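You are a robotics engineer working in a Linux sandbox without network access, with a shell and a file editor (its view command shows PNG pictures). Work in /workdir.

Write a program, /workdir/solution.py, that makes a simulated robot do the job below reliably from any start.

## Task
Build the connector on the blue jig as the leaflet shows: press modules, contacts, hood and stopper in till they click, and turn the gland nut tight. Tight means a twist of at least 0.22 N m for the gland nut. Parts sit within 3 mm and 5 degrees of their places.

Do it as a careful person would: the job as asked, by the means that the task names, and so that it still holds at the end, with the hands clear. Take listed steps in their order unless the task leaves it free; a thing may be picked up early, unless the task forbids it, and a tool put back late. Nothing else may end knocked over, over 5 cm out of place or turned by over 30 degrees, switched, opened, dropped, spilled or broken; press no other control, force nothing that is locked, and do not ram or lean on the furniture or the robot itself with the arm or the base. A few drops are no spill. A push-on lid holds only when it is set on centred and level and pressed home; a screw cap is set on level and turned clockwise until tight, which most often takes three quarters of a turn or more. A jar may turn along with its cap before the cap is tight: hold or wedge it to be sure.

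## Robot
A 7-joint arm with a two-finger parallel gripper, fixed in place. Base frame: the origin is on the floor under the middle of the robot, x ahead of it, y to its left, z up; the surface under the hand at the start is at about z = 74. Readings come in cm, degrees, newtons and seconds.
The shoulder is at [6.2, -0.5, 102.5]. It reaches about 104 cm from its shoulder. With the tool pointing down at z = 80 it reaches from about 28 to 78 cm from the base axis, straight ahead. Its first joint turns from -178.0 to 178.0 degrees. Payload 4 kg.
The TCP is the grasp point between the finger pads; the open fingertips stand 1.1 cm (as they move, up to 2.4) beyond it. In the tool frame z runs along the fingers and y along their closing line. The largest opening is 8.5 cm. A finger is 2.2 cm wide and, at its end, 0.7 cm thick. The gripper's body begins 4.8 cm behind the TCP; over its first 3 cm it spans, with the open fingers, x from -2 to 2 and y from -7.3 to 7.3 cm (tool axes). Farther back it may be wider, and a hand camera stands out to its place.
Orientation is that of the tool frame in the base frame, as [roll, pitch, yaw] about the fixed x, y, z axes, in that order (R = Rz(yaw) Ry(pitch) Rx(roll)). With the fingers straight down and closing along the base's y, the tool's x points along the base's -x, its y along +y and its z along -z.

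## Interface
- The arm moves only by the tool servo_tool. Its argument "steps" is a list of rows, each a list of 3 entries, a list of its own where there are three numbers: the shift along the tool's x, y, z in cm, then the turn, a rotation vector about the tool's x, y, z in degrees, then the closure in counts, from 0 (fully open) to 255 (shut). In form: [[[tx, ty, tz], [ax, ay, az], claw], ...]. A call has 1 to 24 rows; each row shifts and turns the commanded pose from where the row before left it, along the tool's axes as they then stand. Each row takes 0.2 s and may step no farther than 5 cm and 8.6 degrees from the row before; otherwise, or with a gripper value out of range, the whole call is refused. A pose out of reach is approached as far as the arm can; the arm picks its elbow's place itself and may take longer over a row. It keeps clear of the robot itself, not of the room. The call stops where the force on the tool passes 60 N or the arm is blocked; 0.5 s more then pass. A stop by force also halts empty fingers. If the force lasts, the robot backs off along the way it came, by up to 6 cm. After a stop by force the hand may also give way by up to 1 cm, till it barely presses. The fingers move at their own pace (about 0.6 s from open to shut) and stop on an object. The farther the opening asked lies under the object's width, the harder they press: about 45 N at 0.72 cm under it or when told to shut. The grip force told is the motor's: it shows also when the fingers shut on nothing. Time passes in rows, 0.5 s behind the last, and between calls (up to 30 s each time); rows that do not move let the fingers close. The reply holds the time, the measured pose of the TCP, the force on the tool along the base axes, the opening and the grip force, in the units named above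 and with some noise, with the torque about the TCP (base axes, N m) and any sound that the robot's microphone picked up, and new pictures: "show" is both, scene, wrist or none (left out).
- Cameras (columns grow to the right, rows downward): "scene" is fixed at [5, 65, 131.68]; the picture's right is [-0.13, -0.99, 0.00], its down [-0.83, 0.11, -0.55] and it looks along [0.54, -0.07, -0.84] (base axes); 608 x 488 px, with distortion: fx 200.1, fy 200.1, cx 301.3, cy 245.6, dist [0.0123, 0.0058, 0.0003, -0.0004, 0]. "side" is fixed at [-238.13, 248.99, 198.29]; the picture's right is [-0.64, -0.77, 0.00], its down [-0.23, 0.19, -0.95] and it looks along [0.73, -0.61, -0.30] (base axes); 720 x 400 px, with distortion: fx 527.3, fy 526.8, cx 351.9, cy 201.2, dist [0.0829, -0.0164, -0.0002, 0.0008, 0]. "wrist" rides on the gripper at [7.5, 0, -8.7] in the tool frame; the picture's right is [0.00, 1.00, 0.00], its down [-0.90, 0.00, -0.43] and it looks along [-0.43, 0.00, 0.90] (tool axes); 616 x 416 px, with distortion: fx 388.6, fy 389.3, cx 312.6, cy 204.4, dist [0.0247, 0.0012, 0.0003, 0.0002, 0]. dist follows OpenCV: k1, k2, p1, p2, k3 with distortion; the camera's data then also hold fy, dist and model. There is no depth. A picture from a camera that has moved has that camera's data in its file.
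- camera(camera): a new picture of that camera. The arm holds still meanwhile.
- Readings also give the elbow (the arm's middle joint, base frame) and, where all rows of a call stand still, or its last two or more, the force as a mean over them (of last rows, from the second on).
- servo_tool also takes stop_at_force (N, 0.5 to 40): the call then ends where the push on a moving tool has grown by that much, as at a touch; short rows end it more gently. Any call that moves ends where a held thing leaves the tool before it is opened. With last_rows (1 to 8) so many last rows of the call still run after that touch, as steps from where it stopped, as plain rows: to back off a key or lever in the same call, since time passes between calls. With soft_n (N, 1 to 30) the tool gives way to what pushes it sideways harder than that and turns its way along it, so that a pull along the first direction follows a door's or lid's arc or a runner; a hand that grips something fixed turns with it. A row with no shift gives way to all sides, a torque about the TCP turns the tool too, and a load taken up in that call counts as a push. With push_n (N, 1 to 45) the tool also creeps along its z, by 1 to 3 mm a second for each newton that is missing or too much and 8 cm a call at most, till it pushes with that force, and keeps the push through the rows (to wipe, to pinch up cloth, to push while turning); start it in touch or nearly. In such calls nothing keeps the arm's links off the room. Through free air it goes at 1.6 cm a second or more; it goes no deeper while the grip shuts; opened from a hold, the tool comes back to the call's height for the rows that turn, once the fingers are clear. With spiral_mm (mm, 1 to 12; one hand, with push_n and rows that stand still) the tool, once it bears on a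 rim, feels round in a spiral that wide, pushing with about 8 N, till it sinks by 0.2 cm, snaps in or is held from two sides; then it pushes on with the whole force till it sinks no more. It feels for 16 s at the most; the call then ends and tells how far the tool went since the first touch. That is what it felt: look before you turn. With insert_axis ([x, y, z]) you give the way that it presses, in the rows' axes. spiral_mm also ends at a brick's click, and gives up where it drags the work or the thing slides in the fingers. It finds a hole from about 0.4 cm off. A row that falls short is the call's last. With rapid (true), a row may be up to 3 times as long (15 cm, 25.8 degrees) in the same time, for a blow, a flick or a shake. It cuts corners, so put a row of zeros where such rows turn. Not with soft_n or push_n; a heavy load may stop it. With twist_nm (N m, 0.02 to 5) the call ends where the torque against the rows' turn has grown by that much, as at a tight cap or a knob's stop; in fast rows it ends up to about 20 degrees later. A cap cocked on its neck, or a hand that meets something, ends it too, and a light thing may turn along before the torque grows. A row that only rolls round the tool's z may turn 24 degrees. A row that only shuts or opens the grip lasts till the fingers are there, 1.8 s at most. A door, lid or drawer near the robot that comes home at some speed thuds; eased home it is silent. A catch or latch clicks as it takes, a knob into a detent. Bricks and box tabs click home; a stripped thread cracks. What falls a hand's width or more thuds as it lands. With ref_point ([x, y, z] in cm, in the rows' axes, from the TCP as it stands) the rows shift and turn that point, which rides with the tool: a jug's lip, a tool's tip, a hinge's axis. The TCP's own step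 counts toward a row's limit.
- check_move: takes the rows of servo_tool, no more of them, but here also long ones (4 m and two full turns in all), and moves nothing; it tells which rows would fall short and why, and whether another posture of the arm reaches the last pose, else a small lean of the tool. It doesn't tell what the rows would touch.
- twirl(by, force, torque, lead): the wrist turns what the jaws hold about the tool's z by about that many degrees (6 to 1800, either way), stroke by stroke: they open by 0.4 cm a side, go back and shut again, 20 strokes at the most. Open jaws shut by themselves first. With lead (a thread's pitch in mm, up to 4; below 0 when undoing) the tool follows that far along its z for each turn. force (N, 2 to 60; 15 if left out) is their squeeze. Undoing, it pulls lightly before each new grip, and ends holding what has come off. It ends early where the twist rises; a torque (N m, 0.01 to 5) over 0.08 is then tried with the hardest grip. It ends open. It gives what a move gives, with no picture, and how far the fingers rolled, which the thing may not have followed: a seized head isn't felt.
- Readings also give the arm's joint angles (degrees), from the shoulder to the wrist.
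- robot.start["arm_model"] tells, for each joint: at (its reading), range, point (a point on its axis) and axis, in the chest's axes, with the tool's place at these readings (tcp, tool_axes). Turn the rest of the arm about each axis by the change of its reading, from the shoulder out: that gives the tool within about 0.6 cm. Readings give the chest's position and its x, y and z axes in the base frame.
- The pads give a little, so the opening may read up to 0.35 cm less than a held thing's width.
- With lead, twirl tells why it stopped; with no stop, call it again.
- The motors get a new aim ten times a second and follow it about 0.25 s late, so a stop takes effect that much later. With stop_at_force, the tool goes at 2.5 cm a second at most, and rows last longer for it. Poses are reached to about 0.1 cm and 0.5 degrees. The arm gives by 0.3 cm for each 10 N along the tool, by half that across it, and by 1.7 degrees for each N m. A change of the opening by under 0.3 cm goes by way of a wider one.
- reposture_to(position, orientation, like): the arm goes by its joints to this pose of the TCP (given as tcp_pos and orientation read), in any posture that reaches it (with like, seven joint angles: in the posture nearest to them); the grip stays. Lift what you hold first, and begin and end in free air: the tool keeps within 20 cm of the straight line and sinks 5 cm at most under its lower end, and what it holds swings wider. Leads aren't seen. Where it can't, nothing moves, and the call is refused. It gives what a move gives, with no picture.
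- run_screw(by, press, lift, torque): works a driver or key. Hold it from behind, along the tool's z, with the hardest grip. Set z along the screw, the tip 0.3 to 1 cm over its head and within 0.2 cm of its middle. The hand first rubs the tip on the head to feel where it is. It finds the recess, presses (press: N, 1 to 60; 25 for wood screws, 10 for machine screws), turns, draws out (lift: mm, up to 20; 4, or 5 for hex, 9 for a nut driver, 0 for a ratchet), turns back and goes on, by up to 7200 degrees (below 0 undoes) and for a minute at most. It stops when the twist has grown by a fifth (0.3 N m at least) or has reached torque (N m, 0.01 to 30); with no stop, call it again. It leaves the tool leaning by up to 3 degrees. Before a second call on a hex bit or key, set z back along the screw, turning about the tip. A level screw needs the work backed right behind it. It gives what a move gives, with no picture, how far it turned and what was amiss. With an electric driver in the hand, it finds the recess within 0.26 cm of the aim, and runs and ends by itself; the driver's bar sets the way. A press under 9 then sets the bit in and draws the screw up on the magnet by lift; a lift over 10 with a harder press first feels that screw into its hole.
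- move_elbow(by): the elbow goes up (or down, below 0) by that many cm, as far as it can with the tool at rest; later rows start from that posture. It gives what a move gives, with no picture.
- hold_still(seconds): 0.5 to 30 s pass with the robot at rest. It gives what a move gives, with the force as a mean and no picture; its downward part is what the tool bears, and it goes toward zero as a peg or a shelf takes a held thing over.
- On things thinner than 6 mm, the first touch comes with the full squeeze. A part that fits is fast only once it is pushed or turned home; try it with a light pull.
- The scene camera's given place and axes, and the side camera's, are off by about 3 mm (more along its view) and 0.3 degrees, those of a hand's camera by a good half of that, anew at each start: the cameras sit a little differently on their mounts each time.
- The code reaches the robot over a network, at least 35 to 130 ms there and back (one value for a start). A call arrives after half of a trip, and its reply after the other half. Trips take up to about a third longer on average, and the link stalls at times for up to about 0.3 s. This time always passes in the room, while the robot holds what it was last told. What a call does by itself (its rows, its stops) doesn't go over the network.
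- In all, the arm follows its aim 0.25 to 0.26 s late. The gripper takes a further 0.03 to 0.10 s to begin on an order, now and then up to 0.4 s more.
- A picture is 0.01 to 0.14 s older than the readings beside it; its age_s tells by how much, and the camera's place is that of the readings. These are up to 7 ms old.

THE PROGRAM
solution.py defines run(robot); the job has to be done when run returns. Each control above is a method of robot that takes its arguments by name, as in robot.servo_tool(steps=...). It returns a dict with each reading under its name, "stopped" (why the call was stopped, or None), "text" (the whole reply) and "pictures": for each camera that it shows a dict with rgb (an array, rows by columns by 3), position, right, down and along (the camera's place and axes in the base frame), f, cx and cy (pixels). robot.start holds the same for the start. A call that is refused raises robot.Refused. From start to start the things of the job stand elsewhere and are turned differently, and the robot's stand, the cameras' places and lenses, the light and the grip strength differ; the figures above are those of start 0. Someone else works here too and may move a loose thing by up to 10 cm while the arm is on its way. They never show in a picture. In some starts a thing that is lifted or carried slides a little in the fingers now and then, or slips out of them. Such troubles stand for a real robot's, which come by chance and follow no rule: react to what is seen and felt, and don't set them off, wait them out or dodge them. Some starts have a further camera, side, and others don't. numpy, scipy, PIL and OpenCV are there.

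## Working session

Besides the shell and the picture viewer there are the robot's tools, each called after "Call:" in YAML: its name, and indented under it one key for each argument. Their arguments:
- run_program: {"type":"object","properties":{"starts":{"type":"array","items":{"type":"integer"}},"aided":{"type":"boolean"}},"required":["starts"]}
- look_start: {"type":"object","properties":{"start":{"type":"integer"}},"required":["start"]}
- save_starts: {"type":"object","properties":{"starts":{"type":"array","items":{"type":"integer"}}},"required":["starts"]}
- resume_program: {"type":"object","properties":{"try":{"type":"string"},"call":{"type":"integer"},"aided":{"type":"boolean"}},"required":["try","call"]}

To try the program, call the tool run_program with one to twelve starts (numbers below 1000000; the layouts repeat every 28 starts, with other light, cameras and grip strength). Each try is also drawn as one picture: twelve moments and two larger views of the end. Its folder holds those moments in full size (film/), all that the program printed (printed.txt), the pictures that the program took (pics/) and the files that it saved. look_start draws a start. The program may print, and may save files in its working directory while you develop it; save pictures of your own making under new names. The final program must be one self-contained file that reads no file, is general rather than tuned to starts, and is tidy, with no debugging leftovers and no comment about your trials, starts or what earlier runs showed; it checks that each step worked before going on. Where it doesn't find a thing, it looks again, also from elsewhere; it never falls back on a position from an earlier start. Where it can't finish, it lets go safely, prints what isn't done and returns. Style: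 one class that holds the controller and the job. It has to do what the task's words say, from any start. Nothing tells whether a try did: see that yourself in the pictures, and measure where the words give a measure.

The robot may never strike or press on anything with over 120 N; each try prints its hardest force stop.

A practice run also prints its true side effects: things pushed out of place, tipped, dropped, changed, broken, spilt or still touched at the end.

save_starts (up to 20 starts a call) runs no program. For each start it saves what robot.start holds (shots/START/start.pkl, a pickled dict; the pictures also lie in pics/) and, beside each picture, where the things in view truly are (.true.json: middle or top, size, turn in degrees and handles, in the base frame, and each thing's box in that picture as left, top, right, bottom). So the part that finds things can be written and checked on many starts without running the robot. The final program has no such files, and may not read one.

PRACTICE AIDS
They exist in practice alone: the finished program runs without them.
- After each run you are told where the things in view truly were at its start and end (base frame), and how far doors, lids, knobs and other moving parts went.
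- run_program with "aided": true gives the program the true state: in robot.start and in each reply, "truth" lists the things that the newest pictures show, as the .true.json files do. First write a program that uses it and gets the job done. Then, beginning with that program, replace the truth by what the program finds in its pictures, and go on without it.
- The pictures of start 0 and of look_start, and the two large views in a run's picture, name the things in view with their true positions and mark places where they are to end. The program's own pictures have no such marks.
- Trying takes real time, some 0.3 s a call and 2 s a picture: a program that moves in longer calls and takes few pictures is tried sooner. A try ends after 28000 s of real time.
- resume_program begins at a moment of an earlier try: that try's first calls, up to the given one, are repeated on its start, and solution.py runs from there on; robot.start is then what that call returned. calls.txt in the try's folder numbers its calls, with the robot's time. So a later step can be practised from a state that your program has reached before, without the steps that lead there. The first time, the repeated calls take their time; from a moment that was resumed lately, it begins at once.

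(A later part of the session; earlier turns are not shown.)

```bash
cd /workdir && cat src/p3_job.py | sed -n 1,420p
```

```text
    def look_at(self, point, far=24, swing=0, slant=0, bearing=0):
        """A picture of a point from about that far. The hand is swung round the upright and slanted toward the
        robot, or toward a bearing beside it."""
        wishes = product((0, 6, 14), range(-120, 121, 30), range(-30, 41, 10))
        for more, yaw, tilt in sorted(wishes, key=lambda w: w[0] / 6 + abs(w[1] - swing) / 50 + abs(w[2] - slant) / 14):
            eye = shift(*point) @ turn(z=self.azimuth(point) + bearing) @ turn(y=-tilt) @ shift(z=far + more)
            pose = eye @ turn(z=yaw) @ turn(y=-20) @ DOWN @ shift(*-self.mount[:3, 3])
            sight = np.linspace(point, eye[:3, 3], 20)[3:]
            by_mast = self.azimuth(carry(pose, -30 * UP)) > max(MAST_AZIMUTH, self.azimuth(point) + 3)
            if (not by_mast and self.solve(pose) is not None and self.clearance([pose], 8.5, load=self.held) > 3
                    and self.gap(self.bodies(set(self.things) - {"leaflet"}), sight).min() > 1):
                self.travel(pose)
                return self.snap()
        raise Trouble("no place to look from")

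    def middle(self, name):
        thing = self.things[name]
        if name in self.astray or name != "leaflet" and not is_upright(thing.pose):
            return carry(thing.pose, UP * top(thing.kind) / 2)
        return carry(thing.pose, UP * thing.kind.spots[0, 2])

    def looks(self, name):
        """Near pictures of a thing where it is taken to be; of a big one from two sides."""
        wishes = [(27, -50, 20), (27, 50, -10)] if is_big(self.things[name].kind) else [(22, 0, 0)]
        return [self.look_at(self.middle(name), *wish) for wish in wishes]

    def look_round(self, point, far):
        return [self.look_at(point, far, *wish) for wish in ((-30, 30, 60), (0, -30, 0), (30, 30, -60))]

    def searches(self, name):
        """Pictures in which to seek a thing, ever farther afield, with the place and the radius to seek it in."""
        if name in self.things:
            point = self.middle(name)
            if name not in self.astray:
                yield self.looks(name), point, 14
            yield self.look_round(point, 32), point, 15
        yield self.sweep(), None, 120
        depth, half = self.table_size / 2
        for point in carry(self.table, grid((-depth / 2, depth / 2), np.linspace(10 - half, half - 10, 5), 0)):
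            if self.gap(self.bodies(set(self.things) - {"leaflet"}), point) > 3:
                yield [self.look_at(point, 34)], point, 18

    def locate(self, name):
        """Finds a thing afresh, and returns near pictures of it. A small part that is not plainly seen to stand
        is sought again as one that may have toppled."""
        if not self.held:
            self.open_to(8.5, move=False)
        big = is_big(KINDS[sort_of(name)])
        for views, point, radius in self.searches(name):
            fallen = name in self.astray
            found = self.find(views, name, point, radius, fallen)
            if found and (fallen or point is None or np.linalg.norm(self.middle(name) - point) > 3):
                views = self.look_round(self.middle(name), 23 + 4 * big) if fallen else self.looks(name)
                found = self.find(views, name, self.middle(name), 4, fallen)
            if not (big or fallen or found and self.things[name].score > 0.85):
                self.astray.add(name)
            elif found:
                for other in {"housing", "hood"} & set(self.things) - {name}:
                    if apart(self.things[other].pose, self.things[name].pose) < 16:
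                        self.find(views, other, self.middle(other), 4)
                self.astray.discard(name)
                self.note_room()
                return views
        if sort_of(name) in FITTINGS:
            self.astray.add(name)
        raise Trouble(f"the {name} is not to be found")

    def take_stock(self):
        """Finds the things on the table and sets the camera's place on the hand right."""
        views = self.sweep()
        if not self.find(views, "leaflet") and not self.find(self.sweep(), "leaflet"):
            raise Trouble("the leaflet is not to be found")
        if not self.find(views, "jig"):
            self.locate("jig")
        self.find_parts(views)
        self.calibrate()
        for name in set(self.things) - {"jig"}:
            thing = self.things[name]
            near = self.showing(views, thing.kind, thing.pose)
            thing.pose = self.refine(near, name, thing.pose, self.bodies([name]))[0]
        return self.read_leaflet(views)

    def find_parts(self, views):
        """Seeks the parts, and the wooden stands where the parts that belong on them are."""
        for stand, names in (("rest", ("hood", "housing", "gasket")), ("block", COLOURS)):
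            places = [self.middle(name) for name in names if self.find(views, name)]
            if places:
                self.find(views, stand, np.median(places, axis=0), 14)
        for name in ("nut", "grommet", "stopper"):
            self.find(views, name)

    def calibrate(self):
        """Fits the jig and the camera's place on the hand together, in pictures from all round."""
        for _ in range(3):
            wishes = (27, -90, 0), (21, 0, 30), (20, 0, -20), (27, 90, 0)
            views = [self.look_at(self.middle("jig"), *wish) for wish in wishes]
            jig, mount = self.things["jig"], self.mount
            result = self.fit(views, [(jig.kind, jig.pose)], (1, 1, 0.04, 0, 0, 5), self.bodies(["jig"]),
                              (18, 12, 8, 5, 3, 2, 2), mount_spread=(0.3, 0.3, 0.4, 0.3, 0.3, 0.3))
            if result.match > 0.7:
                jig.pose = result.motion @ jig.pose
                self.table_z = self.table[2, 3] = jig.pose[2, 3]
                return
            self.mount = mount
            self.locate("jig")
        raise Trouble("the jig cannot be measured")

    def read_leaflet(self, views):
        """The order of the modules in the leaflet's fourth picture, from the jig's -x end."""
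        sheet = self.things["leaflet"].pose
        patch = grid((-0.2, 0, 0.2), (-0.25, 0, 0.25), 0)
        spots = np.c_[MODULE_SPOTS, np.zeros(4)][:, None] + patch
        for attempt in range(3):
            best = 0, ()
            for view, offset in product(views, grid(np.arange(-0.4, 0.5, 0.2), np.arange(-0.8, 0.9, 0.2), 0)):
                pixels = self.project(view, carry(sheet, spots + offset))
                share = {colour: self.lookup(self.shade(view, "grey" if colour == "white" else colour), pixels).mean(1)
                         for colour in COLOURS}
                for order in permutations(COLOURS):
                    best = max(best, (np.prod([share[colour][k] for k, colour in enumerate(order)]), order))
            if best[0] > 0.3:
                return best[1]
            views = [self.look_at(carry(sheet, spots[1, 4]), 28, 30 * attempt, 40)]
        raise Trouble("the leaflet cannot be read")

    def contacts(self):
        return [name for name in self.things if sort_of(name) == "contact"]

    def find_contacts(self):
        """Notes down the contacts that stand in the block's holes; if it sees none, it looks from nearer."""
        for name in self.contacts():
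            del self.things[name]
        views = self.locate("block")
        kind, line = KINDS["contact"], (np.arange(4) - 1.5) * CONTACT_PITCH
        block = self.things["block"].pose
        for _ in range(2):
            for k, hole in enumerate(grid(line, line, kind.levels[0])):
                pose, others = block @ shift(*hole), self.bodies()
                result = self.fit(views, [(kind, pose)], (0.3, 0.3, 0, 0, 0, 0), others)
                pose = result.motion @ pose
                if result.match > 0.5 and result.share > 0.25 and self.colour_share(views, kind, pose, others) > 0.4:
                    self.things[f"contact {k}"] = SimpleNamespace(kind=kind, pose=pose)
            if self.contacts():
                return
            views = [self.look_at(point, 22) for point in carry(block, grid((-5, 5), (-5, 5), BLOCK_TOP))]

    # ---------------------------------------------------------------- taking parts up

    def grasps(self, name, askew, tight):
        """Ways to take a part, the handiest first, each with the fingertips' pose on it and the tool's roll."""
        fitting, part = FITTINGS[sort_of(name)], self.things[name].pose
        holds = fitting.side_holds + fitting.spare_holds * tight if askew else fitting.holds
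        leans, grasps = range(-171, 181, 9) if askew else LEANS, []
        for rank, hold in enumerate(holds):
            for yaw, lean in product(hold.yaws, [lean for lean in leans if abs(lean) <= hold.lean]):
                sine = np.sin(np.radians(lean))
                place = shift(*hold.at, hold.low + 1.1 * abs(sine))
                across = shift(z=hold.width / 2) @ turn(z=yaw) @ turn(x=90)
                tips = across @ place if hold.by_ends else place @ turn(z=yaw)
                stubby = hold is HOOD_NECK or part[2, 2] < -0.87  # the tips go past its axis, to get enough of it
                tips = tips @ shift(x=0.7 * sine * stubby) @ turn(y=-lean)
                for roll in hold.rolls:
                    axes = part @ tips @ turn(x=roll)
                    slant = np.degrees(np.arccos(np.clip(axes[2, 2], -1, 1)))
                    if slant < MOST_SLANT and abs(axes[2, 1]) < 0.5:
                        swing = wrap(heading(axes[:3, 1]) - 90 - self.azimuth(part[:3, 3]))
                        missed = sum(3 + 4 * (np.linalg.norm(turn_of(inverse(miss.axes) @ axes)) < 25)
                                     for miss in self.misses if miss.name == name and miss.hold == hold)
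                        cost = (2 * rank + missed + max(abs(lean) * (not tight), slant) / 8 + abs(roll) / 2.5
                                + abs(swing) / 200 + 3 * abs(axes[2, 1]) * (slant > 30))
                        grasps.append(SimpleNamespace(
                            name=name, kind=self.things[name].kind, cost=cost, hold=hold, yaw=yaw, lean=lean, roll=roll,
                            slant=slant, tips=tips, axes=axes, opening=hold.width + (0.7 if tight else 1.4),
                            askew=askew, tight=tight, awkward=tight or abs(lean) > MOST_SLANT, lost=False))
        return sorted(grasps, key=lambda grasp: grasp.cost)

    def reach_for(self, grasp):
        """Works a grasp out for a part where it is. Returns the hand's way to it, or None if there is no room."""
        part, width, itself = self.things[grasp.name].pose, grasp.hold.width, [grasp.name]
        back = DOWN @ shift(z=-fingertip(width))
        goal = part @ grasp.tips @ turn(x=grasp.roll) @ back
        deeper = 0.0
        if grasp.askew:
            deeper = min(0.6, self.clearance([shift(z=0.5) @ goal], width, itself, margin=-9) - 0.57)
            if deeper + 1.1 * abs(goal[2, 0]) < 0.22:
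                return None
        tips = inverse(part) @ shift(z=-deeper) @ part @ grasp.tips
        grasp.hand, grasp.approach = tips @ back, tips @ turn(x=grasp.roll) @ back
        grasp.grip, goal = inverse(grasp.hand), part @ grasp.approach
        grasp.way = -goal[:3, 2] if grasp.askew else UP
        poses = [shift(*far * grasp.way) @ goal for far in (0, 1, 2, LIFT)] + [shift(z=LIFT) @ goal]
        room = self.clearance(poses, grasp.opening, itself, margin=0.0 if grasp.tight else 0.6)
        if room < (-0.06 if grasp.tight else 0.04 if grasp.askew else 0.13):
            return None
        return poses if all(self.solve(poses[k]) is not None for k in (0, -1)) else None

    def plan(self, name, seat):
        """Chooses how to hold a part where it is; if it can be, so that it can also be set on its seat."""
        best, settings = None, {}
        for askew, tight in ((False, False), (True, False), (True, True))[not is_upright(self.things[name].pose):]:
            for grasp in self.grasps(name, askew, tight):
                if best and grasp.cost >= best.cost - 0.3:
                    break
                poses = self.reach_for(grasp)
                if not poses:
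                    continue
                room = self.clearance(poses, grasp.opening, [name, "block", "rest"])
                grasp.cost += (8 if tight else 2) * max(0, 1 - room)
                key = grasp.hold, grasp.lean, grasp.yaw * bool(grasp.kind.period)
                if seat and key not in settings:
                    settings[key] = self.plan_setting(grasp, seat)
                if seat and settings[key]:
                    grasp.cost += settings[key].cost
                elif seat and not tight:  # it will be put down: stood up, but a contact only laid another way
                    grasp.cost += 12 + (sort_of(name) == "contact") * (grasp.slant - abs(grasp.lean)) / 8
                best = grasp if not best or grasp.cost < best.cost else best
            if best:
                return best
        raise Trouble(f"no way to hold the {name}")

    def plan_setting(self, load, seat):
        """The best turn for a held part on its seat, and how far short of the seat the fingers have to stop."""
        fitting = FITTINGS[sort_of(load.name)]
        options = []
        for yaw in () if load.awkward else fitting.yaws:
            across = sort_of(load.name) == "contact" and yaw not in SIDES
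            yaw -= 0 if load.kind.period else load.yaw
            pose = self.things["jig"].pose @ shift(*seat) @ turn(z=yaw) @ load.hand
            roll = wrap(heading(pose[:3, 1]) + 90 - self.azimuth(pose[:3, 3]))
            backdrop = carry(inverse(self.table), pose[:3, 3] - 1.1 * (seat[2] + 7) * pose[:3, 0])
            dark = load.kind.colour == "black" and np.any(np.abs(backdrop[:2]) > self.table_size / 2)
            options.append((abs(roll) / 200 + 0.5 * dark + 2.5 * across, yaw, pose))
        best, others = None, set(self.things) - {"jig"}

        def is_clear(pose, z):
            return self.clearance([shift(z=z) @ pose], load.hold.width + 0.7, others) > 0.04

        for cost, yaw, pose in sorted(options, key=lambda option: option[0]):
            above = shift(z=fitting.mouth + 3) @ pose
            if (best and cost >= best.cost) or not is_clear(pose, fitting.stands):
                continue
            room = self.clearance([pose, above], load.hold.width + 1, [load.name, "jig"])
            if room > 0.5 and self.solve(pose) is not None and self.solve(above) is not None:
                short = next((z for z in np.arange(-0.7, fitting.stands, 0.1) if is_clear(pose, z)), fitting.stands)
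                cost += max(0, short - 1.2) + max(0, 2.5 - room)
                if not best or cost < best.cost:
                    best = SimpleNamespace(cost=cost, yaw=yaw, short=short)
        return best

    def track(self, name, views, spread=0.4):
        """Fits a thing to new pictures where it is taken to be, or close by. Returns whether it is there."""
        thing, others = self.things[name], self.bodies([name])
        leans = 1.5 if 0.87 < thing.pose[2, 2] < 0.9995 else 0
        spin = 3 if thing.kind.period or not is_upright(thing.pose) else 0

        def fitted(start):
            result = self.fit(views, [(thing.kind, start)], (spread, spread, 0.1 * leans, leans, leans, spin), others,
                              (14, 9, 5, 3, 2), frame=shift(*start[:3, 3]))
            return result.match, result.motion @ start

        match, pose = fitted(thing.pose)
        if match < 0.62:
            offsets = np.r_[ring(0.8, 0), ring(1.6, 0)[:8 * is_big(thing.kind)]]
            beside = max((fitted(shift(*offset) @ thing.pose) for offset in offsets), key=lambda fit: fit[0])
            match, pose = beside if beside[0] > match + 0.08 else (match, pose)
        if match < 0.5 or match < 0.72 and self.colour_share(views, thing.kind, pose, others) < 0.45:
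            return False
        thing.pose = pose
        return True

    def hover(self, name, seat):
        """Brings the open hand over a part and measures it there. Returns the grasp and its depth."""
        for _ in range(3):
            load = self.plan(name, seat)
            part = self.things[name].pose
            goal = part @ load.approach
            width = load.hold.width
            tips = carry(goal, grid((-1.1, 1.1), (-width / 2, width / 2), fingertip(width)))
            depth = np.max(carry(part, skin(load.kind)) @ load.way) - np.min(tips @ load.way)
            self.open_to(load.opening, move=False)
            far = depth + 2.5 + 2 * is_big(load.kind)
            self.misses.append(load)
            self.travel(self.raised(shift(*far * load.way) @ goal, 0))
            self.misses.pop()
            if self.track(name, [self.snap()]):
                return load, depth
            if load.askew:
                self.astray.add(name)
            elif sort_of(name) == "contact":
                self.find_contacts()
                break
            self.locate(name)
        raise Trouble(f"the {name} is not where it was")

    def pick(self, name, seat=None):
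        """Takes a part up."""
        if name not in self.things or name in self.astray or name in ("housing", "hood"):
            self.locate(name)
        load, depth = self.hover(name, seat)
        goal = self.things[name].pose @ load.approach
        self.misses.append(load)
        if load.askew or not is_big(load.kind) and sort_of(name) != "contact":
            self.astray.add(name)  # a grasp that fails may topple it
        self.sink(goal, (depth + 0.6,), slack=0.2, way=load.way)
        if self.lower(goal, 0.1, 6, 0.35, load.way) and self.over(goal, load.way) > 0.3:
            raise Trouble(f"the fingers touched something beside the {name}")
        self.sink(goal, (), slack=0.12, way=load.way)
        miss = inverse(self.tool) @ goal
        self.open_to(0)
        if abs(self.reading["grip_width"] - load.hold.width) > 0.4:
            raise Trouble(f"the fingers did not shut on the {name}")
        self.misses.pop()
        self.astray.discard(name)
        load.grip = load.taken = shift(miss[0, 3], 0, miss[2, 3]) @ turn(y=turn_of(miss)[1]) @ inverse(load.hand)
        del self.things[name]
        load.attitude = shift(*-self.tool[:3, 3]) @ self.tool
        self.held, self.clicked, self.second_look = load, False, True
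        self.lift(LIFT)
        self.check_grip()

    def holds(self):
        gone = self.held.lost or "left the tool" in str(self.reading["stopped"])
        return self.reading["grip_width"] > 0.7 * self.held.hold.width - 0.2 and not gone

    def check_grip(self):
        if not self.holds():
            raise Trouble(f"the {self.held.name} has left the fingers")

    def check_hold(self):
        """Takes a picture and measures how the part lies in the fingers, where it may have slid down and swung."""
        self.check_grip()
        load, view = self.held, self.snap()
        frame, best = self.tool @ shift(z=1.5), (0.0, None)
        loose = load.askew and load.hold.width < 2 or load.hold is HOOD_NECK
        leaning = abs(load.lean) > 32
        for drop, swing in SLIDES:
            if abs(swing) > 20 * drop + 24 * leaning:
                continue
            spread = ((0.08, 0.05, 0.15, 2, 2, 2) if loose else (0.2, 0.05, 0.3, 0, 4, 0) if swing or leaning
                      else (0.05, 0.05, 0.3, 0, 1, 0))
            pose = shift(z=-drop) @ frame @ turn(y=swing) @ inverse(frame) @ self.tool @ load.taken
            result = self.fit([view], [(load.kind, pose)], spread, [], in_hand=True, frame=frame)
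            doubt = bool(drop or swing) * (0.11 + 0.02 * drop + abs(swing) / 500 + 2 / max(result.count, 1))
            best = max(best, (result.match - doubt, result.motion @ pose), key=lambda fit: fit[0])
            if best[0] > 0.8:
                break
        load.grip = inverse(self.tool) @ best[1] if best[0] > 0.5 else load.taken
        if np.linalg.norm(turn_of(load.grip @ inverse(load.taken))) > 14:
            load.taken, load.awkward = load.grip, True
        load.lost = load.hold.width < 0.3 and best[0] < 0.3  # the opening does not tell so thin a hold from none
        self.check_grip()
        return view

    # ---------------------------------------------------------------- setting parts in

    def measure_assembly(self, view, hover):
        """Measures the assembly past the part in the hand, from where that hides it least."""
        jig = self.things["jig"]

        def shown(pose):
            moved = SimpleNamespace(**{**vars(view), "tool": pose})
            points, _, outward, _ = self.contour(moved, jig.kind, jig.pose)
            return self.in_sight(moved, points + 0.06 * outward, self.bodies(), view.free).sum()

        if not is_big(self.held.kind) and self.track("jig", [view], 0.3):
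            return True
        poses = [shift(*hover[:3, 1] * side + (0, 0, up)) @ hover
                 for side, up in ((8, 1), (-8, 1), (11, 6), (-11, 6), (7, 12), (-7, 12))]
        poses = [pose for pose in poses if self.solve(pose) is not None
                 and self.clearance([pose], self.reading["grip_width"], load=self.held) > 1.5]
        for pose in sorted(poses, key=lambda pose: apart(pose, hover) - shown(pose) / 3)[:2]:
            self.travel(pose)
            if self.track("jig", [self.snap()], 0.3):
                return True
        return False

    def bring(self, seat):
        """Carries the held part over its seat and measures both. Returns the plan for setting it."""
        load, fitting = self.held, FITTINGS[sort_of(self.held.name)]
        for _ in range(3):
            setting = self.plan_setting(load, seat)
            if not setting:
                raise Trouble(f"no way to set the {load.name}")
            height = max(fitting.mouth, top(self.kinds["jig"]) - seat[2]) + 2.5
            hover = shift(z=height) @ self.seated(seat, setting.yaw)
            self.travel(hover)
            view = self.check_hold()
            if not load.awkward and not self.measure_assembly(view, hover):
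                before = self.things["jig"].pose
                self.locate("jig")
                if np.abs(self.things["jig"].pose - before).max() > 0.3:
                    continue
            if apart(self.tool, hover) > 2:
                self.travel(hover)
                self.check_hold()
            if load.awkward:
                raise Trouble(f"the {load.name} has swung in the fingers")
            return setting
        raise Trouble("the assembly cannot be measured")

    def seated(self, seat, yaw):
        """The tool's pose when the held part is on its seat."""
        return self.things["jig"].pose @ shift(*seat) @ turn(z=yaw) @ inverse(self.held.grip)

    def let_go(self):
        load = self.held
        self.open_to(load.hold.width + 0.7)
        self.things[load.name] = SimpleNamespace(kind=load.kind, pose=self.tool @ load.grip)
        self.held = None

    def free_place(self):
        """A pose in which to set the held part on the table, so that it is easy to take up again:
        upright if it can stand so, else on its side, else as it lay."""
        load, opening = self.held, self.held.hold.width + 1.4
        lean = np.degrees(np.arctan2(load.grip[0, 2], -load.grip[2, 2]))
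        tilts = () if load.tight else (90, -90, 0) if sort_of(load.name) == "contact" else (0, 90, -90)
        hands = [turn(y=tilt - lean) @ DOWN for tilt in tilts if abs(lean - tilt) < MOST_SLANT + 5]
        places = grid(*(np.arange(3 - half, half - 3, 2) for half in self.table_size / 2), 0)
        for attitude in hands + [load.attitude]:
            options = []
```

```bash
cd /workdir && cat src/p3_job.py | sed -n 420,710p
```

```text
            options = []
            for hand in (turn(z=yaw) @ attitude for yaw in range(0, 360, 15)):
                foot = places[:, None] + carry(hand @ load.grip, skin(load.kind)[::3]) * (1, 1, 0) + 0.7 * UP
                room = np.minimum(self.gap(self.bodies(), carry(self.table, foot), 7.0).min(1),
                                  (self.table_size / 2 - np.abs(foot[..., :2])).min((1, 2)) - 1)
                for place, spare in zip(places[room > 2], room[room > 2]):
                    pose = self.table @ shift(*place) @ hand
                    roll = wrap(heading(pose[:3, 1]) + 90 - self.azimuth(pose[:3, 3]))
                    options.append((apart(pose, self.tool) - 6 * spare + abs(roll) / 15, pose))
            for _, pose in sorted(options, key=lambda option: option[0])[:1000:2]:
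                axis = (pose @ load.grip)[:3, 2]
                bearing = heading(-axis) if abs(axis[2]) < 0.7 else heading(pose[:3, 1]) + 90
                again = shift(*pose[:3, 3] + 2.5 * UP) @ turn(z=bearing) @ turn(y=-45 * (axis[2] < 0.7)) @ DOWN
                poses = [shift(z=-self.height(pose)) @ pose, again]
                above = [shift(z=LIFT) @ pose for pose in poses]
                if all(self.solve(pose) is not None for pose in poses + above) and self.clearance(above, opening) > 2:
                    return poses[0]
        raise Trouble(f"no place to put the {load.name} down")

    def put_down(self):
        """Sets the held part on a free place on the table."""
        name, goal = self.held.name, self.free_place()
        self.travel(shift(z=LIFT) @ goal)
        self.check_hold()
        goal = shift(z=-self.height(goal)) @ goal
        self.sink(goal, (1.2,), slack=0.5)
        self.lower(goal, -0.6, 3, 0.2)
        self.let_go()
        self.line(self.tool @ shift(z=-top(self.things[name].kind) - 0.5), 1.0)
        self.astray.add(name)

    def insert(self, seat):
        """Sets the held part in, as far as the fingers can follow it, and lets go of it."""
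        load, fitting = self.held, FITTINGS[sort_of(self.held.name)]
        setting = self.bring(seat)
        goal = self.seated(seat, setting.yaw)
        unslid = self.things["jig"].pose @ shift(*seat) @ load.hand
        force = 16 if fitting.clicks and not load.askew else 8
        self.sink(goal, (fitting.mouth + 1.1, fitting.mouth + 0.45), load.grip[:3, 3])
        self.clicked = False
        stuck = felt_round = False
        for _ in range(6):
            self.check_grip()
            left = self.over(goal)
            if self.clicked or left < fitting.stands + 0.2 or stuck and felt_round:
                break
            if stuck:
                self.send([self.tool] * 8, push_n=force, insert_axis=(-self.tool[2, :3]).tolist(), spiral_mm=4)
                stuck, felt_round = False, True
            else:
                self.lower(unslid, setting.short + 0.15, force, 0.22)
                stuck = left - self.over(goal) < 0.12
        dragged = (self.tool - goal)[:2, 3]
        if not self.clicked and self.over(goal) > fitting.stands + 0.3:
            raise Trouble(f"the {load.name} does not go in")
        if np.linalg.norm(dragged) > 0.45:
            self.things["jig"].pose = shift(*dragged) @ self.things["jig"].pose
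        self.let_go()
        self.astray.add(load.name)

    def hand_over(self, point, opening, roll=0):
        """The upright tool's pose with its fingertips at a point; roll is counted from the arm's own direction."""
        return shift(*point) @ turn(z=self.azimuth(point) + roll) @ DOWN @ shift(z=-fingertip(opening))

    def press(self, name, seat, force):
        """Presses a part down with the shut fingers. Returns how far it is still over its seat."""
        part = self.things[name]
        crown = carry(self.things["jig"].pose, np.add(seat, (0, 0, top(part.kind))))
        goal = self.hand_over(crown, 0, heading(self.tool[:3, 1]) + 90 - self.azimuth(crown))
        start = max(part.pose[2, 3] + top(part.kind) - crown[2], 0) + 0.9
        self.lift(start + 0.3 - self.over(goal))
        self.open_to(0)
        self.sink(goal, (start,), slack=0.15)
        self.lower(goal, -1.2, force, 0.2)
        left = self.over(goal)
        part.pose = self.things["jig"].pose @ shift(*seat) @ shift(z=left)
        self.lift(2)
        return left

    def lies_on(self, name, seat, view):
        """Whether a picture from above shows a part in its place, or so little over it that it stands by itself."""
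        self.track("jig", [view], 0.3)
        kind, stands, others = self.things[name].kind, FITTINGS[sort_of(name)].stands, self.bodies([name])
        for height in np.arange(0, stands, 1.0):
            pose = self.things["jig"].pose @ shift(*seat) @ shift(z=height)
            result = self.fit([view], [(kind, pose)], (0.1, 0.1, 0.3, 1, 1, 0.5), others, (4, 3, 2))
            if (result.match > 0.6 and np.all(np.abs(result.change) < (0.25, 0.25, 0.8, 2.8, 2.8, 2))
                    and self.colour_share([view], kind, result.motion @ pose, others) > 0.45):
                self.things[name].pose = result.motion @ pose
                return True
        return False

    def tighten(self, seat):
        """Turns the nut clockwise, stroke by stroke, till it has twice stood up to the twist asked for."""
        hold = FITTINGS["nut"].holds[0]
        point = carry(self.things["jig"].pose, np.add(seat, (0, 0, hold.low)))
        for first, count in ((96, 24), (130, 12), (-34, 12)):
            stroke = [self.hand_over(point, hold.width, first - 8 * k) for k in range(count + 1)]
            if self.clearance(stroke, hold.width + 1.2, ["jig", "nut"]) > 1:
                break
        else:
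            raise Trouble("no room to turn the nut")
        if self.tool[2, 2] > -0.995 or apart(self.tool, stroke[0]) > 2:
            self.lift(LIFT)
            self.travel(shift(z=LIFT) @ stroke[0])
        for _ in range(300 // count):
            self.open_to(hold.width + 1.2, move=False)
            self.roll_to(stroke[0])
            self.open_to(0)
            if abs(self.reading["grip_width"] - hold.width) > 0.4:
                raise Trouble("the fingers did not shut on the nut")
            resists = self.send([self.tool @ turn(z=8 * k) for k in range(1, count + 1)], push_n=8,
                                twist_nm=0.4 * NUT_TWIST)
            self.open_to(hold.width + 1.2)
            self.mind_elbow()
            if resists and self.twist(stroke[0], hold) and self.twist(stroke[0], hold):
                self.lift(LIFT)
                return
        raise Trouble("the nut does not get tight")

    def roll_to(self, pose):
        """Rolls the open hand about its own axis, the way that keeps the wrist in its range, and comes to a pose."""
        rolls = [wrap(heading(tool[:3, 1]) + 90 - self.azimuth(pose[:3, 3])) for tool in (self.tool, pose)]
        turns = np.linspace(rolls[0] - rolls[1], 0, int(abs(rolls[0] - rolls[1]) / 22) + 2)
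        self.line(pose @ turn(z=-turns[0]))
        if self.send([self.tool @ turn(z=turns[0] - angle) for angle in turns[1:]]):
            raise Trouble("stopped while turning back: " + self.reading["stopped"])
        self.sink(pose, (), slack=0.1)

    def twist(self, pose, hold):
        """Takes a fresh grip on the nut and turns it slowly. Returns whether the twist rose to what is asked."""
        self.roll_to(pose)
        self.open_to(0)
        stopped = self.send([self.tool @ turn(z=2 * k) for k in range(1, 25)], push_n=8, twist_nm=NUT_TWIST)
        self.open_to(hold.width + 1.2)
        return bool(stopped) and "torque" in stopped

    def make_fast(self, name, seat):
        """Brings a part that stands in its place home, and checks that it is."""
        if name == "nut":
            self.tighten(seat)
            seat = np.subtract(seat, (0, 0, NUT_TRAVEL))
            home = abs(self.press(name, seat, 6)) < 0.4
        elif name == "grommet":
            home = abs(self.press(name, seat, 10)) < 0.25
        elif not FITTINGS[sort_of(name)].clicks:
            self.lift(4)
            self.open_to(8.5, move=False)
            self.lift(3)
            home = self.lies_on(name, seat, self.snap())
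        elif self.clicked:
            self.lift(top(self.things[name].kind) + 0.5)
            home = True
        else:
            for force in (22, 35):
                level = abs(self.press(name, seat, force)) < 0.4
                home = level and self.clicked
                if home:
                    break
            if level and not home and self.fitted[-1][0] == "gasket":
                self.astray.discard(name)
                self.turn_housing(name)
                return
        if not home:
            raise Trouble(f"the {name} is not home")
        self.astray.discard(name)
        del self.things[name]
        self.fitted.append((name, seat))
        self.note_assembly()

    def note_assembly(self):
        kind = KINDS["jig"]
        for name, seat in self.fitted:
            kind = joined(kind, KINDS[sort_of(name)], seat)
        self.kinds["jig"] = self.things["jig"].kind = kind

    # ---------------------------------------------------------------- the job

    def steps(self, order):
        """The leaflet's steps as parts and their seats in the jig's frame."""
        cells = [(k - 1.5) * CELL_PITCH for k in range(4)]
        return [("housing", (0, 0, JIG_TOP)), ("gasket", (0, 0, 3.8)),
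                *((colour, (x, 0, 2.0)) for colour, x in zip(order, cells)),
                *(("contact", (x, y, 4.4)) for x in cells for y in (-HOLE_Y, HOLE_Y)),
                ("hood", (0, 0, 4.5)), ("grommet", (0, 0, 10.95)), ("nut", (0, 0, 12.1)), ("stopper", (0, 0, 12.55))]

    def turn_housing(self, module):
        """The cells are keyed, and the housing looks the same from both sides. A first module that goes all the way
        in without a click shows it to be the wrong way round: the parts come off, to be fitted anew."""
        self.turns += 1
        if self.turns > 2:
            raise Trouble(f"the {module} module does not click")
        print("The first module does not click: turning the housing round.")
        self.keep_trying(self.set_aside, module)
        for _ in range(2):
            name, seat = self.fitted.pop()
            self.note_assembly()
            pose = self.things["jig"].pose @ shift(*seat) @ turn(z=180)
            self.things[name] = SimpleNamespace(kind=KINDS[name], pose=pose)
            if name == "gasket":
                self.keep_trying(self.set_aside, name)

    def set_aside(self, name):
        if not self.held:
            self.pick(name)
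        self.put_down()

    def next_contact(self):
        """The contact to fit next: one that has fallen, else the nearest."""
        fallen = [name for name in self.astray if sort_of(name) == "contact"]
        if not fallen and not self.contacts():
            self.find_contacts()
        names = fallen or sorted(self.contacts(), key=lambda name: apart(self.things[name].pose, self.tool))
        if not names:
            self.astray.add("contact")
        return names[0] if names else "contact"

    def has_landed(self, name, seat):
        """Whether a part that was last seen near its seat stands in its place."""
        point = carry(self.things["jig"].pose, np.add(seat, (0, 0, top(KINDS[sort_of(name)]))))
        if not (self.second_look or name == "nut") or name not in self.astray & set(self.things):
            return False
        self.second_look = False
        if np.linalg.norm((self.middle(name) - point)[:2]) > 4:
            return False
        self.open_to(8.5, move=False)
        view = self.look_at(point, 22, 0, 30)
        if not self.track("jig", [view], 0.3):
            self.locate("jig")
        if not self.lies_on(name, seat, view):
            return False
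        point = carry(self.things["jig"].pose, np.add(seat, (0, 0, top(KINDS[sort_of(name)]))))
        self.travel(self.hand_over(point + 5 * UP, 8.5))
        return True

    def do_step(self, sort, seat):
        """Takes a part, sets it on its seat and makes it fast. One that lies awkwardly is first put down elsewhere."""
        name = self.held.name if self.held else self.next_contact() if sort == "contact" else sort
        if not self.has_landed(name, seat):
            for _ in range(3):
                if not self.held:
                    self.pick(name, seat)
                if self.plan_setting(self.held, seat):
                    break
                self.put_down()
            else:
                raise Trouble(f"no way to set the {name}")
            self.insert(seat)
        self.make_fast(name, seat)

    def keep_trying(self, action, *arguments):
        """Runs an action; after a mishap it backs off and runs it anew."""
        for attempt in range(1, 9):
            try:
                return action(*arguments)
            except (Trouble, self.robot.Refused) as trouble:
                print(f"Trouble: {trouble}")
                self.back_off(put_down=attempt % 2 == 0)
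        raise Defeat("the step fails again and again")

    def back_off(self, put_down):
        """Draws the hand up after a mishap, and notes a part that has left it."""
        if self.held and not self.holds():
            name = self.held.name
            self.let_go()
            self.things[name].pose[2, 3] = self.table_z + self.floor(name, self.things[name].pose[:3, 3])
            self.astray.add(name)
        elif not self.held and self.claw == 255 and self.reading["grip_width"] > 0.3:
            self.open_to(min(self.reading["grip_width"] + 1, 8.5))
        self.line(shift(z=np.clip(14 - self.height(self.tool), 0, 5)) @ self.tool, 1.0)
        if self.held and put_down:
            try:
                self.put_down()
            except (Trouble, self.robot.Refused):
                self.back_off(put_down=False)

    def build(self):
        """Does the whole job, and ends with the hand empty and clear."""
        steps = self.steps(COLOURS)
        try:
            steps = self.steps(self.keep_trying(self.take_stock))
            while len(self.fitted) < len(steps):
                self.keep_trying(self.do_step, *steps[len(self.fitted)])
            print("The connector is built.")
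        except Defeat as defeat:
            print(f"Giving up: {defeat}. Not fitted:", ", ".join(name for name, _ in steps[len(self.fitted):]))
        self.back_off(put_down=True)
        if self.held:
            self.lower(self.tool, -self.height(self.tool), 3, 0.3)
            self.let_go()
        self.line(self.raised(self.tool, 10), 1.5)
```

```bash
cd /workdir && cat src/p2_move.py
```

```text
    # ---------------------------------------------------------------- the arm

    def take(self, reply):
        """Notes down a reply's readings."""
        self.reading = reply
        self.tool = shift(*reply["tcp_pos"])
        self.tool[:3, :3] = Rotation.from_euler("xyz", reply["orientation"], degrees=True).as_matrix()
        self.clicked |= any(word in str(reply.get("heard")) for word in ("snap", "click"))
        return reply

    def forward(self, joints):
        """The tool's pose at these joint angles, with a point on each joint's axis and the axes."""
        pose, points, axes = self.chest, [], []
        for angle, at, point, axis in zip(joints, self.arm["at"], self.arm["point"], self.arm["axis"]):
            point, axis = np.array(point), np.array(axis)
            points.append(carry(pose, point))
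            axes.append(pose[:3, :3] @ axis)
            link = turn(*axis * (angle - at))
            link[:3, 3] = point - link[:3, :3] @ point
            pose = pose @ link
        tool = shift(*self.arm["tcp"])
        tool[:3, :3] = np.array(self.arm["tool_axes"]).T
        return pose @ tool, np.array(points), np.array(axes)

    def azimuth(self, point):
        return heading(point - self.shoulder)

    def solve(self, pose, strict=True):
        """Joint angles with the elbow up for a pose; None where it is too near the arm's limits."""
        _, points, _ = self.forward(self.arm["at"])
        wrist = carry(pose, -UP * np.linalg.norm(points[5] - carry(self.chest, np.array(self.arm["tcp"]))))
        stretch = np.linalg.norm(points[3] - points[1]) + np.linalg.norm(points[5] - points[3])
        span = np.linalg.norm(wrist - points[1])
        if strict and (span > stretch - 1.0 or np.linalg.norm((wrist - self.shoulder)[:2]) < 17):
            return None
        swing = self.azimuth(wrist)
        joints = np.array([swing, 25, 0, 85, 0, 60, wrap(heading(pose[:3, 1]) + 90 - swing)])
        moving = [0, 1, 3, 4, 5, 6]
        for _ in range(40):
            tool, points, axes = self.forward(joints)
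            error = np.r_[pose[:3, 3] - tool[:3, 3], 30 * cv2.Rodrigues((pose @ inverse(tool))[:3, :3])[0].ravel()]
            if np.linalg.norm(error) < 0.05:
                break
            slopes = np.r_[np.cross(axes, tool[:3, 3] - points).T, 30 * axes.T][:, moving]
            step = np.degrees(np.linalg.solve(slopes.T @ slopes + np.eye(6), slopes.T @ error))
            joints[moving] += step * min(1, 25 / np.abs(step).max())
        joints[6] = wrap(joints[6])
        low, high = np.array(self.arm["range"]).T
        fits = np.all((joints > low + 6) & (joints < high - 6)) and abs(joints[6]) < 162 and joints[5] > 15
        return joints if not strict or (fits and np.linalg.norm(error) < 0.2) else None

    def send(self, poses, **options):
        """Runs the tool through poses, one row each. Returns why it stopped, if it did."""
        rows, last = [], self.tool
        for pose in poses:
            step = inverse(last) @ pose
            rows.append([step[:3, 3].round(4).tolist(), turn_of(step).round(4).tolist(), self.claw])
            last = pose
        for first in range(0, len(rows), 24):
            if self.take(self.robot.servo_tool(steps=rows[first:first + 24], **options))["stopped"]:
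                break
        return self.reading["stopped"]

    def line(self, goal, pace=2.0, **options):
        """A straight move of pace cm a row."""
        start = self.tool
        spin = turn_of(inverse(start) @ goal)
        count = int(max(apart(start, goal) / pace, np.linalg.norm(spin) / 7)) + 1
        way = goal[:3, 3] - start[:3, 3]
        poses = [shift(*way * t) @ start @ turn(*spin * t) for t in np.arange(1, count + 1) / count]
        return self.send(poses, **options)

    def sink(self, goal, heights, point=(0, 0, 2), slack=0.08, way=UP):
        """Comes in by way of these heights over a pose, and makes up for the sideways miss of a point on the tool."""
        for height in heights:
            if self.line(shift(*height * way) @ goal, 0.5, stop_at_force=8):
                return
        for _ in range(2):
            miss = carry(goal, np.array(point)) - carry(self.tool, np.array(point))
            miss -= (miss @ way) * way
            if np.linalg.norm(miss) < slack:
                break
            self.line(shift(*0.6 * miss) @ self.tool)

    def over(self, goal, way=UP):
        return (self.tool - goal)[:3, 3] @ way

    def lower(self, goal, short, force, pace, way=UP):
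        """Straight on till the tool is that short of a pose, or the push has grown to a force. Returns if it has."""
        return bool(self.line(shift(*(short - self.over(goal, way)) * way) @ self.tool, pace, stop_at_force=force))

    def lift(self, height):
        if self.line(shift(z=height) @ self.tool, 1.2):
            raise Trouble("stopped on the way up: " + self.reading["stopped"])

    def open_to(self, opening, move=True):
        self.claw = round(np.interp(opening, (0, 1.0, 1.8, 3.55, 5.21, 6.85, 8.5), (255, 225, 200, 150, 100, 50, 0)))
        if move:
            self.send([self.tool])

    # ---------------------------------------------------------------- keeping clear

    def hand_points(self, opening, load=None):
        """Balls (x, y, z, radius) in the tool frame that stand for the hand and the part it carries."""
        tip, half = fingertip(opening), opening / 2
        balls = []
        for sign in (-1, 1):
            for back, across, out, radius in ((0.25, 0.85, 0.25, 0.25), (0.25, 0.85, 0.5, 0.25),
                                              *((h, 0.75, 0.35, 0.35) for h in (0.9, 1.6, 2.3, 3.0)),
                                              *((h, 0.5, 0.85, 0.45) for h in (1.1, 1.8, 2.5, 3.2)),
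                                              (3.9, 0.8, 1.4, 0.6), (4.5, 1.35, 0.7, 0.6), (5.1, 0.8, 2.55, 0.65),
                                              (5.6, 1.35, 0.6, 0.6), (6.3, 0.8, 2.5, 0.65), (7.5, 0.8, 2.4, 0.8)):
                balls += [(x, sign * (half + out), tip - back, radius) for x in (-across, 0, across)]
        balls += [(x, y, -6.3, 1.3) for x in (-0.8, 0.8) for y in (-2.5, 0, 2.5)]
        balls += [(0, y, -8.5, 2.0) for y in (-4.6, 4.6)]
        balls += [(0, 0, z, 4.2) for z in (-10.5, -13, -15, -17, -20, -23, -27)] + [(0, 0, -31, 5.5)]
        balls += [(8.2, y, -9.7, 2.4) for y in (-0.6, 0.6)] + [(5, 0, -11.5, 1.8)]
        balls += [(5.6, y, -15.3, 2.4) for y in (-3, 0, 3)]
        balls += [(-4.5, y, z, 1.6) for y in (-1, 1) for z in (-9.1, -11.4)]
        if load:
            balls += [(*point, 0) for point in carry(load.grip, skin(load.kind))]
        return np.array(balls)

    def clearance(self, poses, opening, without=(), load=None, margin=0.6):
        """The least gap between the hand at these poses and anything known; the leaflet is given a margin."""
        balls = self.hand_points(opening, load)
        points = np.array([carry(pose, balls[:, :3]) for pose in poses])
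        gaps = np.minimum(self.gap(self.room + self.bodies([*without, "leaflet"]), points, 10.0),
                          self.gap(self.bodies(set(self.things) - {"leaflet"}), points, 10.0) - margin)
        return np.min(gaps - balls[:, 3])

    def joint_path(self, start, goal):
        """Poses along the joints' straight way between two poses, easing in and out."""
        first, last = self.solve(start, strict=False), self.solve(goal, strict=False)
        dense = [self.forward(first + (last - first) * t)[0] for t in np.linspace(0, 1, 13)]
        rows = max(max(apart(a, b) / 4.2, np.linalg.norm(turn_of(inverse(a) @ b)) / 7.5)
                   for a, b in zip(dense, dense[1:])) * 12
        pace = np.ones(int(rows) + 3)
        pace[[0, -1]] = 0.4
        return [self.forward(first + (last - first) * t)[0] for t in (np.cumsum(pace) / pace.sum())[:-1]] + [goal]

    def height(self, pose):
        """How far the lowest point of the hand and its load is over the table."""
        balls = self.hand_points(self.reading["grip_width"], self.held)
        return np.min(carry(pose, balls[:, :3])[:, 2] - balls[:, 3]) - self.table_z

    def raised(self, pose, rise, pull=0.0, aside=0.0):
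        """The pose lifted, set aside, and drawn in by pull or by what the arm's reach asks."""
        outward = unit((pose[:3, 3] - self.shoulder) * (1, 1, 0))
        lifted = shift(*max(rise, 0) * UP + aside * np.cross(UP, outward)) @ pose
        for way in sorted(range(-30, 16, 2), key=lambda way: abs(way + pull)):
            if self.solve(shift(*outward * way) @ lifted) is not None:
                return shift(*outward * way) @ lifted
        return pose

    def travel(self, goal):
        """Goes to a pose in free air by a way that keeps clear of everything known."""
        opening = self.reading["grip_width"] if self.held else max(self.reading["grip_width"], 8.5 - self.claw / 31)
        ends = [self.tool, goal]
        need = min(self.clearance(ends, opening, load=self.held) - 0.2, 1.5)
        ways = list(product(((0, 0), (10, 0), (-10, 0), (0, 10), (0, -10)),
                            ((12, 0), (18, 0), (12, 10), (18, 10), (18, 20), (30, 6), (30, 20))))
        if np.linalg.norm((goal - self.tool)[:2, 3]) < 13:
            ways.insert(0, ((), (0, 0)))
        best = None
        for asides, (height, pull) in ways:
            stops = [self.raised(end, height - self.height(end), pull, aside) for end, aside in zip(ends, asides)]
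            poses = [pose for a, b in zip([self.tool] + stops, stops + [goal]) if np.abs(a - b).max() > 1e-3
                     for pose in self.joint_path(a, b)]
            if not poses:
                return
            middle = [pose for pose in poses if min(apart(pose, end) for end in ends) > 7]
            spare = self.clearance(poses, opening, load=self.held) - need
            if middle:
                spare = min(spare, self.clearance(middle, opening, load=self.held) / 3 - 1)
            if best is None or spare > best[0]:
                best = spare, poses
            if spare >= 0:
                break
        if best[0] < -0.7:
            raise Trouble("no clear way")
        if self.send(best[1]) or apart(self.tool, goal) > 0.6 and self.line(goal, 0.5, stop_at_force=10):
            raise Trouble("stopped on the way: " + self.reading["stopped"])
        self.mind_elbow()

    def mind_elbow(self):
        """Raises the elbow where it has strayed to the side."""
        ideal = self.forward(self.solve(self.tool, strict=False))[1][3]
        if np.linalg.norm(ideal - self.reading["elbow"]) > 12:
            self.take(self.robot.move_elbow(by=float(min(ideal[2] - self.reading["elbow"][2] + 0.5, 35))))

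    # ---------------------------------------------------------------- taking stock

    def overlook(self, azimuth):
        """A picture from high up, to which the arm goes by its joints."""
        pose = shift(*self.shoulder[:2], self.table_z + 45) @ turn(z=azimuth) @ shift(x=47) @ turn(y=-38) @ DOWN
        angles = Rotation.from_matrix(pose[:3, :3]).as_euler("xyz", degrees=True)
        try:
            self.take(self.robot.reposture_to(position=pose[:3, 3].tolist(), orientation=angles.tolist(),
                                              like=self.solve(pose, strict=False).tolist()))
        except self.robot.Refused:
            self.travel(pose)
        return self.snap()

    def table_points(self, view):
        """Points at the table's height that show its colour."""
        line = np.arange(-100, 100, 0.5)
        points = np.stack(np.meshgrid(line, line, [self.table_z]), -1).reshape(-1, 3) + (*self.shoulder[:2], 0)
        mask = cv2.morphologyEx(np.uint8(self.shade(view, "table")), cv2.MORPH_OPEN, np.ones((7, 7))) > 0
        return points[self.lookup(mask & view.free, self.project(view, points))]

    def sweep(self):
        """Sweeps the camera along the table from high up."""
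        start = min(self.azimuth(self.tool[:3, 3]), MAST_AZIMUTH)
        level = self.table_z + (36 if start < MAST_AZIMUTH else 24)
        self.line(shift(z=max(0, level - self.tool[2, 3])) @ self.tool, 3)
        views = [self.overlook(start)]
        if self.table is None:
            self.set_balance(views, "yellow")
        points = self.table_points(views[0])
        if len(points) < 200:
            raise Trouble("no table under the hand")
        for way, limit in ((1, MAST_AZIMUTH), (-1, -120)):
            azimuth = start
            while way * (limit - azimuth) > 6:
                beyond = way * wrap(heading((points - self.shoulder).T) - azimuth)
                if np.sum(beyond > 19) < 20:
                    break
                azimuth += way * min(25, abs(limit - azimuth))
                views.append(self.overlook(azimuth))
                points = np.r_[points, self.table_points(views[-1])]
        if self.table is None:
            self.set_balance(views, "table")
            self.note_table(points)
        return views

    def set_balance(self, views, colour):
        """Takes the colour cast out of the pictures, by the table's colour."""
        tint = np.median(np.concatenate([view.image[self.shade(view, colour)] for view in views]), axis=0)
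        self.balance = TABLE_TINT * tint[0] / tint
        for view in views:
            view.shades = {}

    def note_table(self, points):
        middle, size, angle = cv2.minAreaRect(points[:, :2].astype(np.float32))
        angle += 90 * (size[0] > size[1])
        away = self.azimuth(np.r_[middle, 0])
        self.table = shift(*middle, self.table_z) @ turn(z=away + wrap(angle - away, 180))
        self.table_size = np.sort(size)
        self.note_room()

    def note_room(self):
        """Notes down the table and the walls behind and beside it. The back wall is taken to stand at the table's
        edge, but for a recess where a part overhangs that edge."""
        depth, half = self.table_size / 2
        points = np.concatenate([[(depth + 0.5, 0, 0)]] + [
            carry(inverse(self.table) @ thing.pose, skin(thing.kind))
            for name, thing in self.things.items() if sort_of(name) in FITTINGS])
        back, _, sill = points[points[:, 0] >= depth + 0.5].max(0) + (0, 0, LIFT + 3)
        self.room = [(self.table, [box(depth, half, -5, 0), box(10, 150, -70, 31, min(back, depth + 2.5) + 10),
                                   box(10, 150, sill, 31, depth + 10.5), box(10, 150, -70, 200, depth + 21),
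                                   box(150, 10, -70, 200, y=-half - 18.5)])]
```

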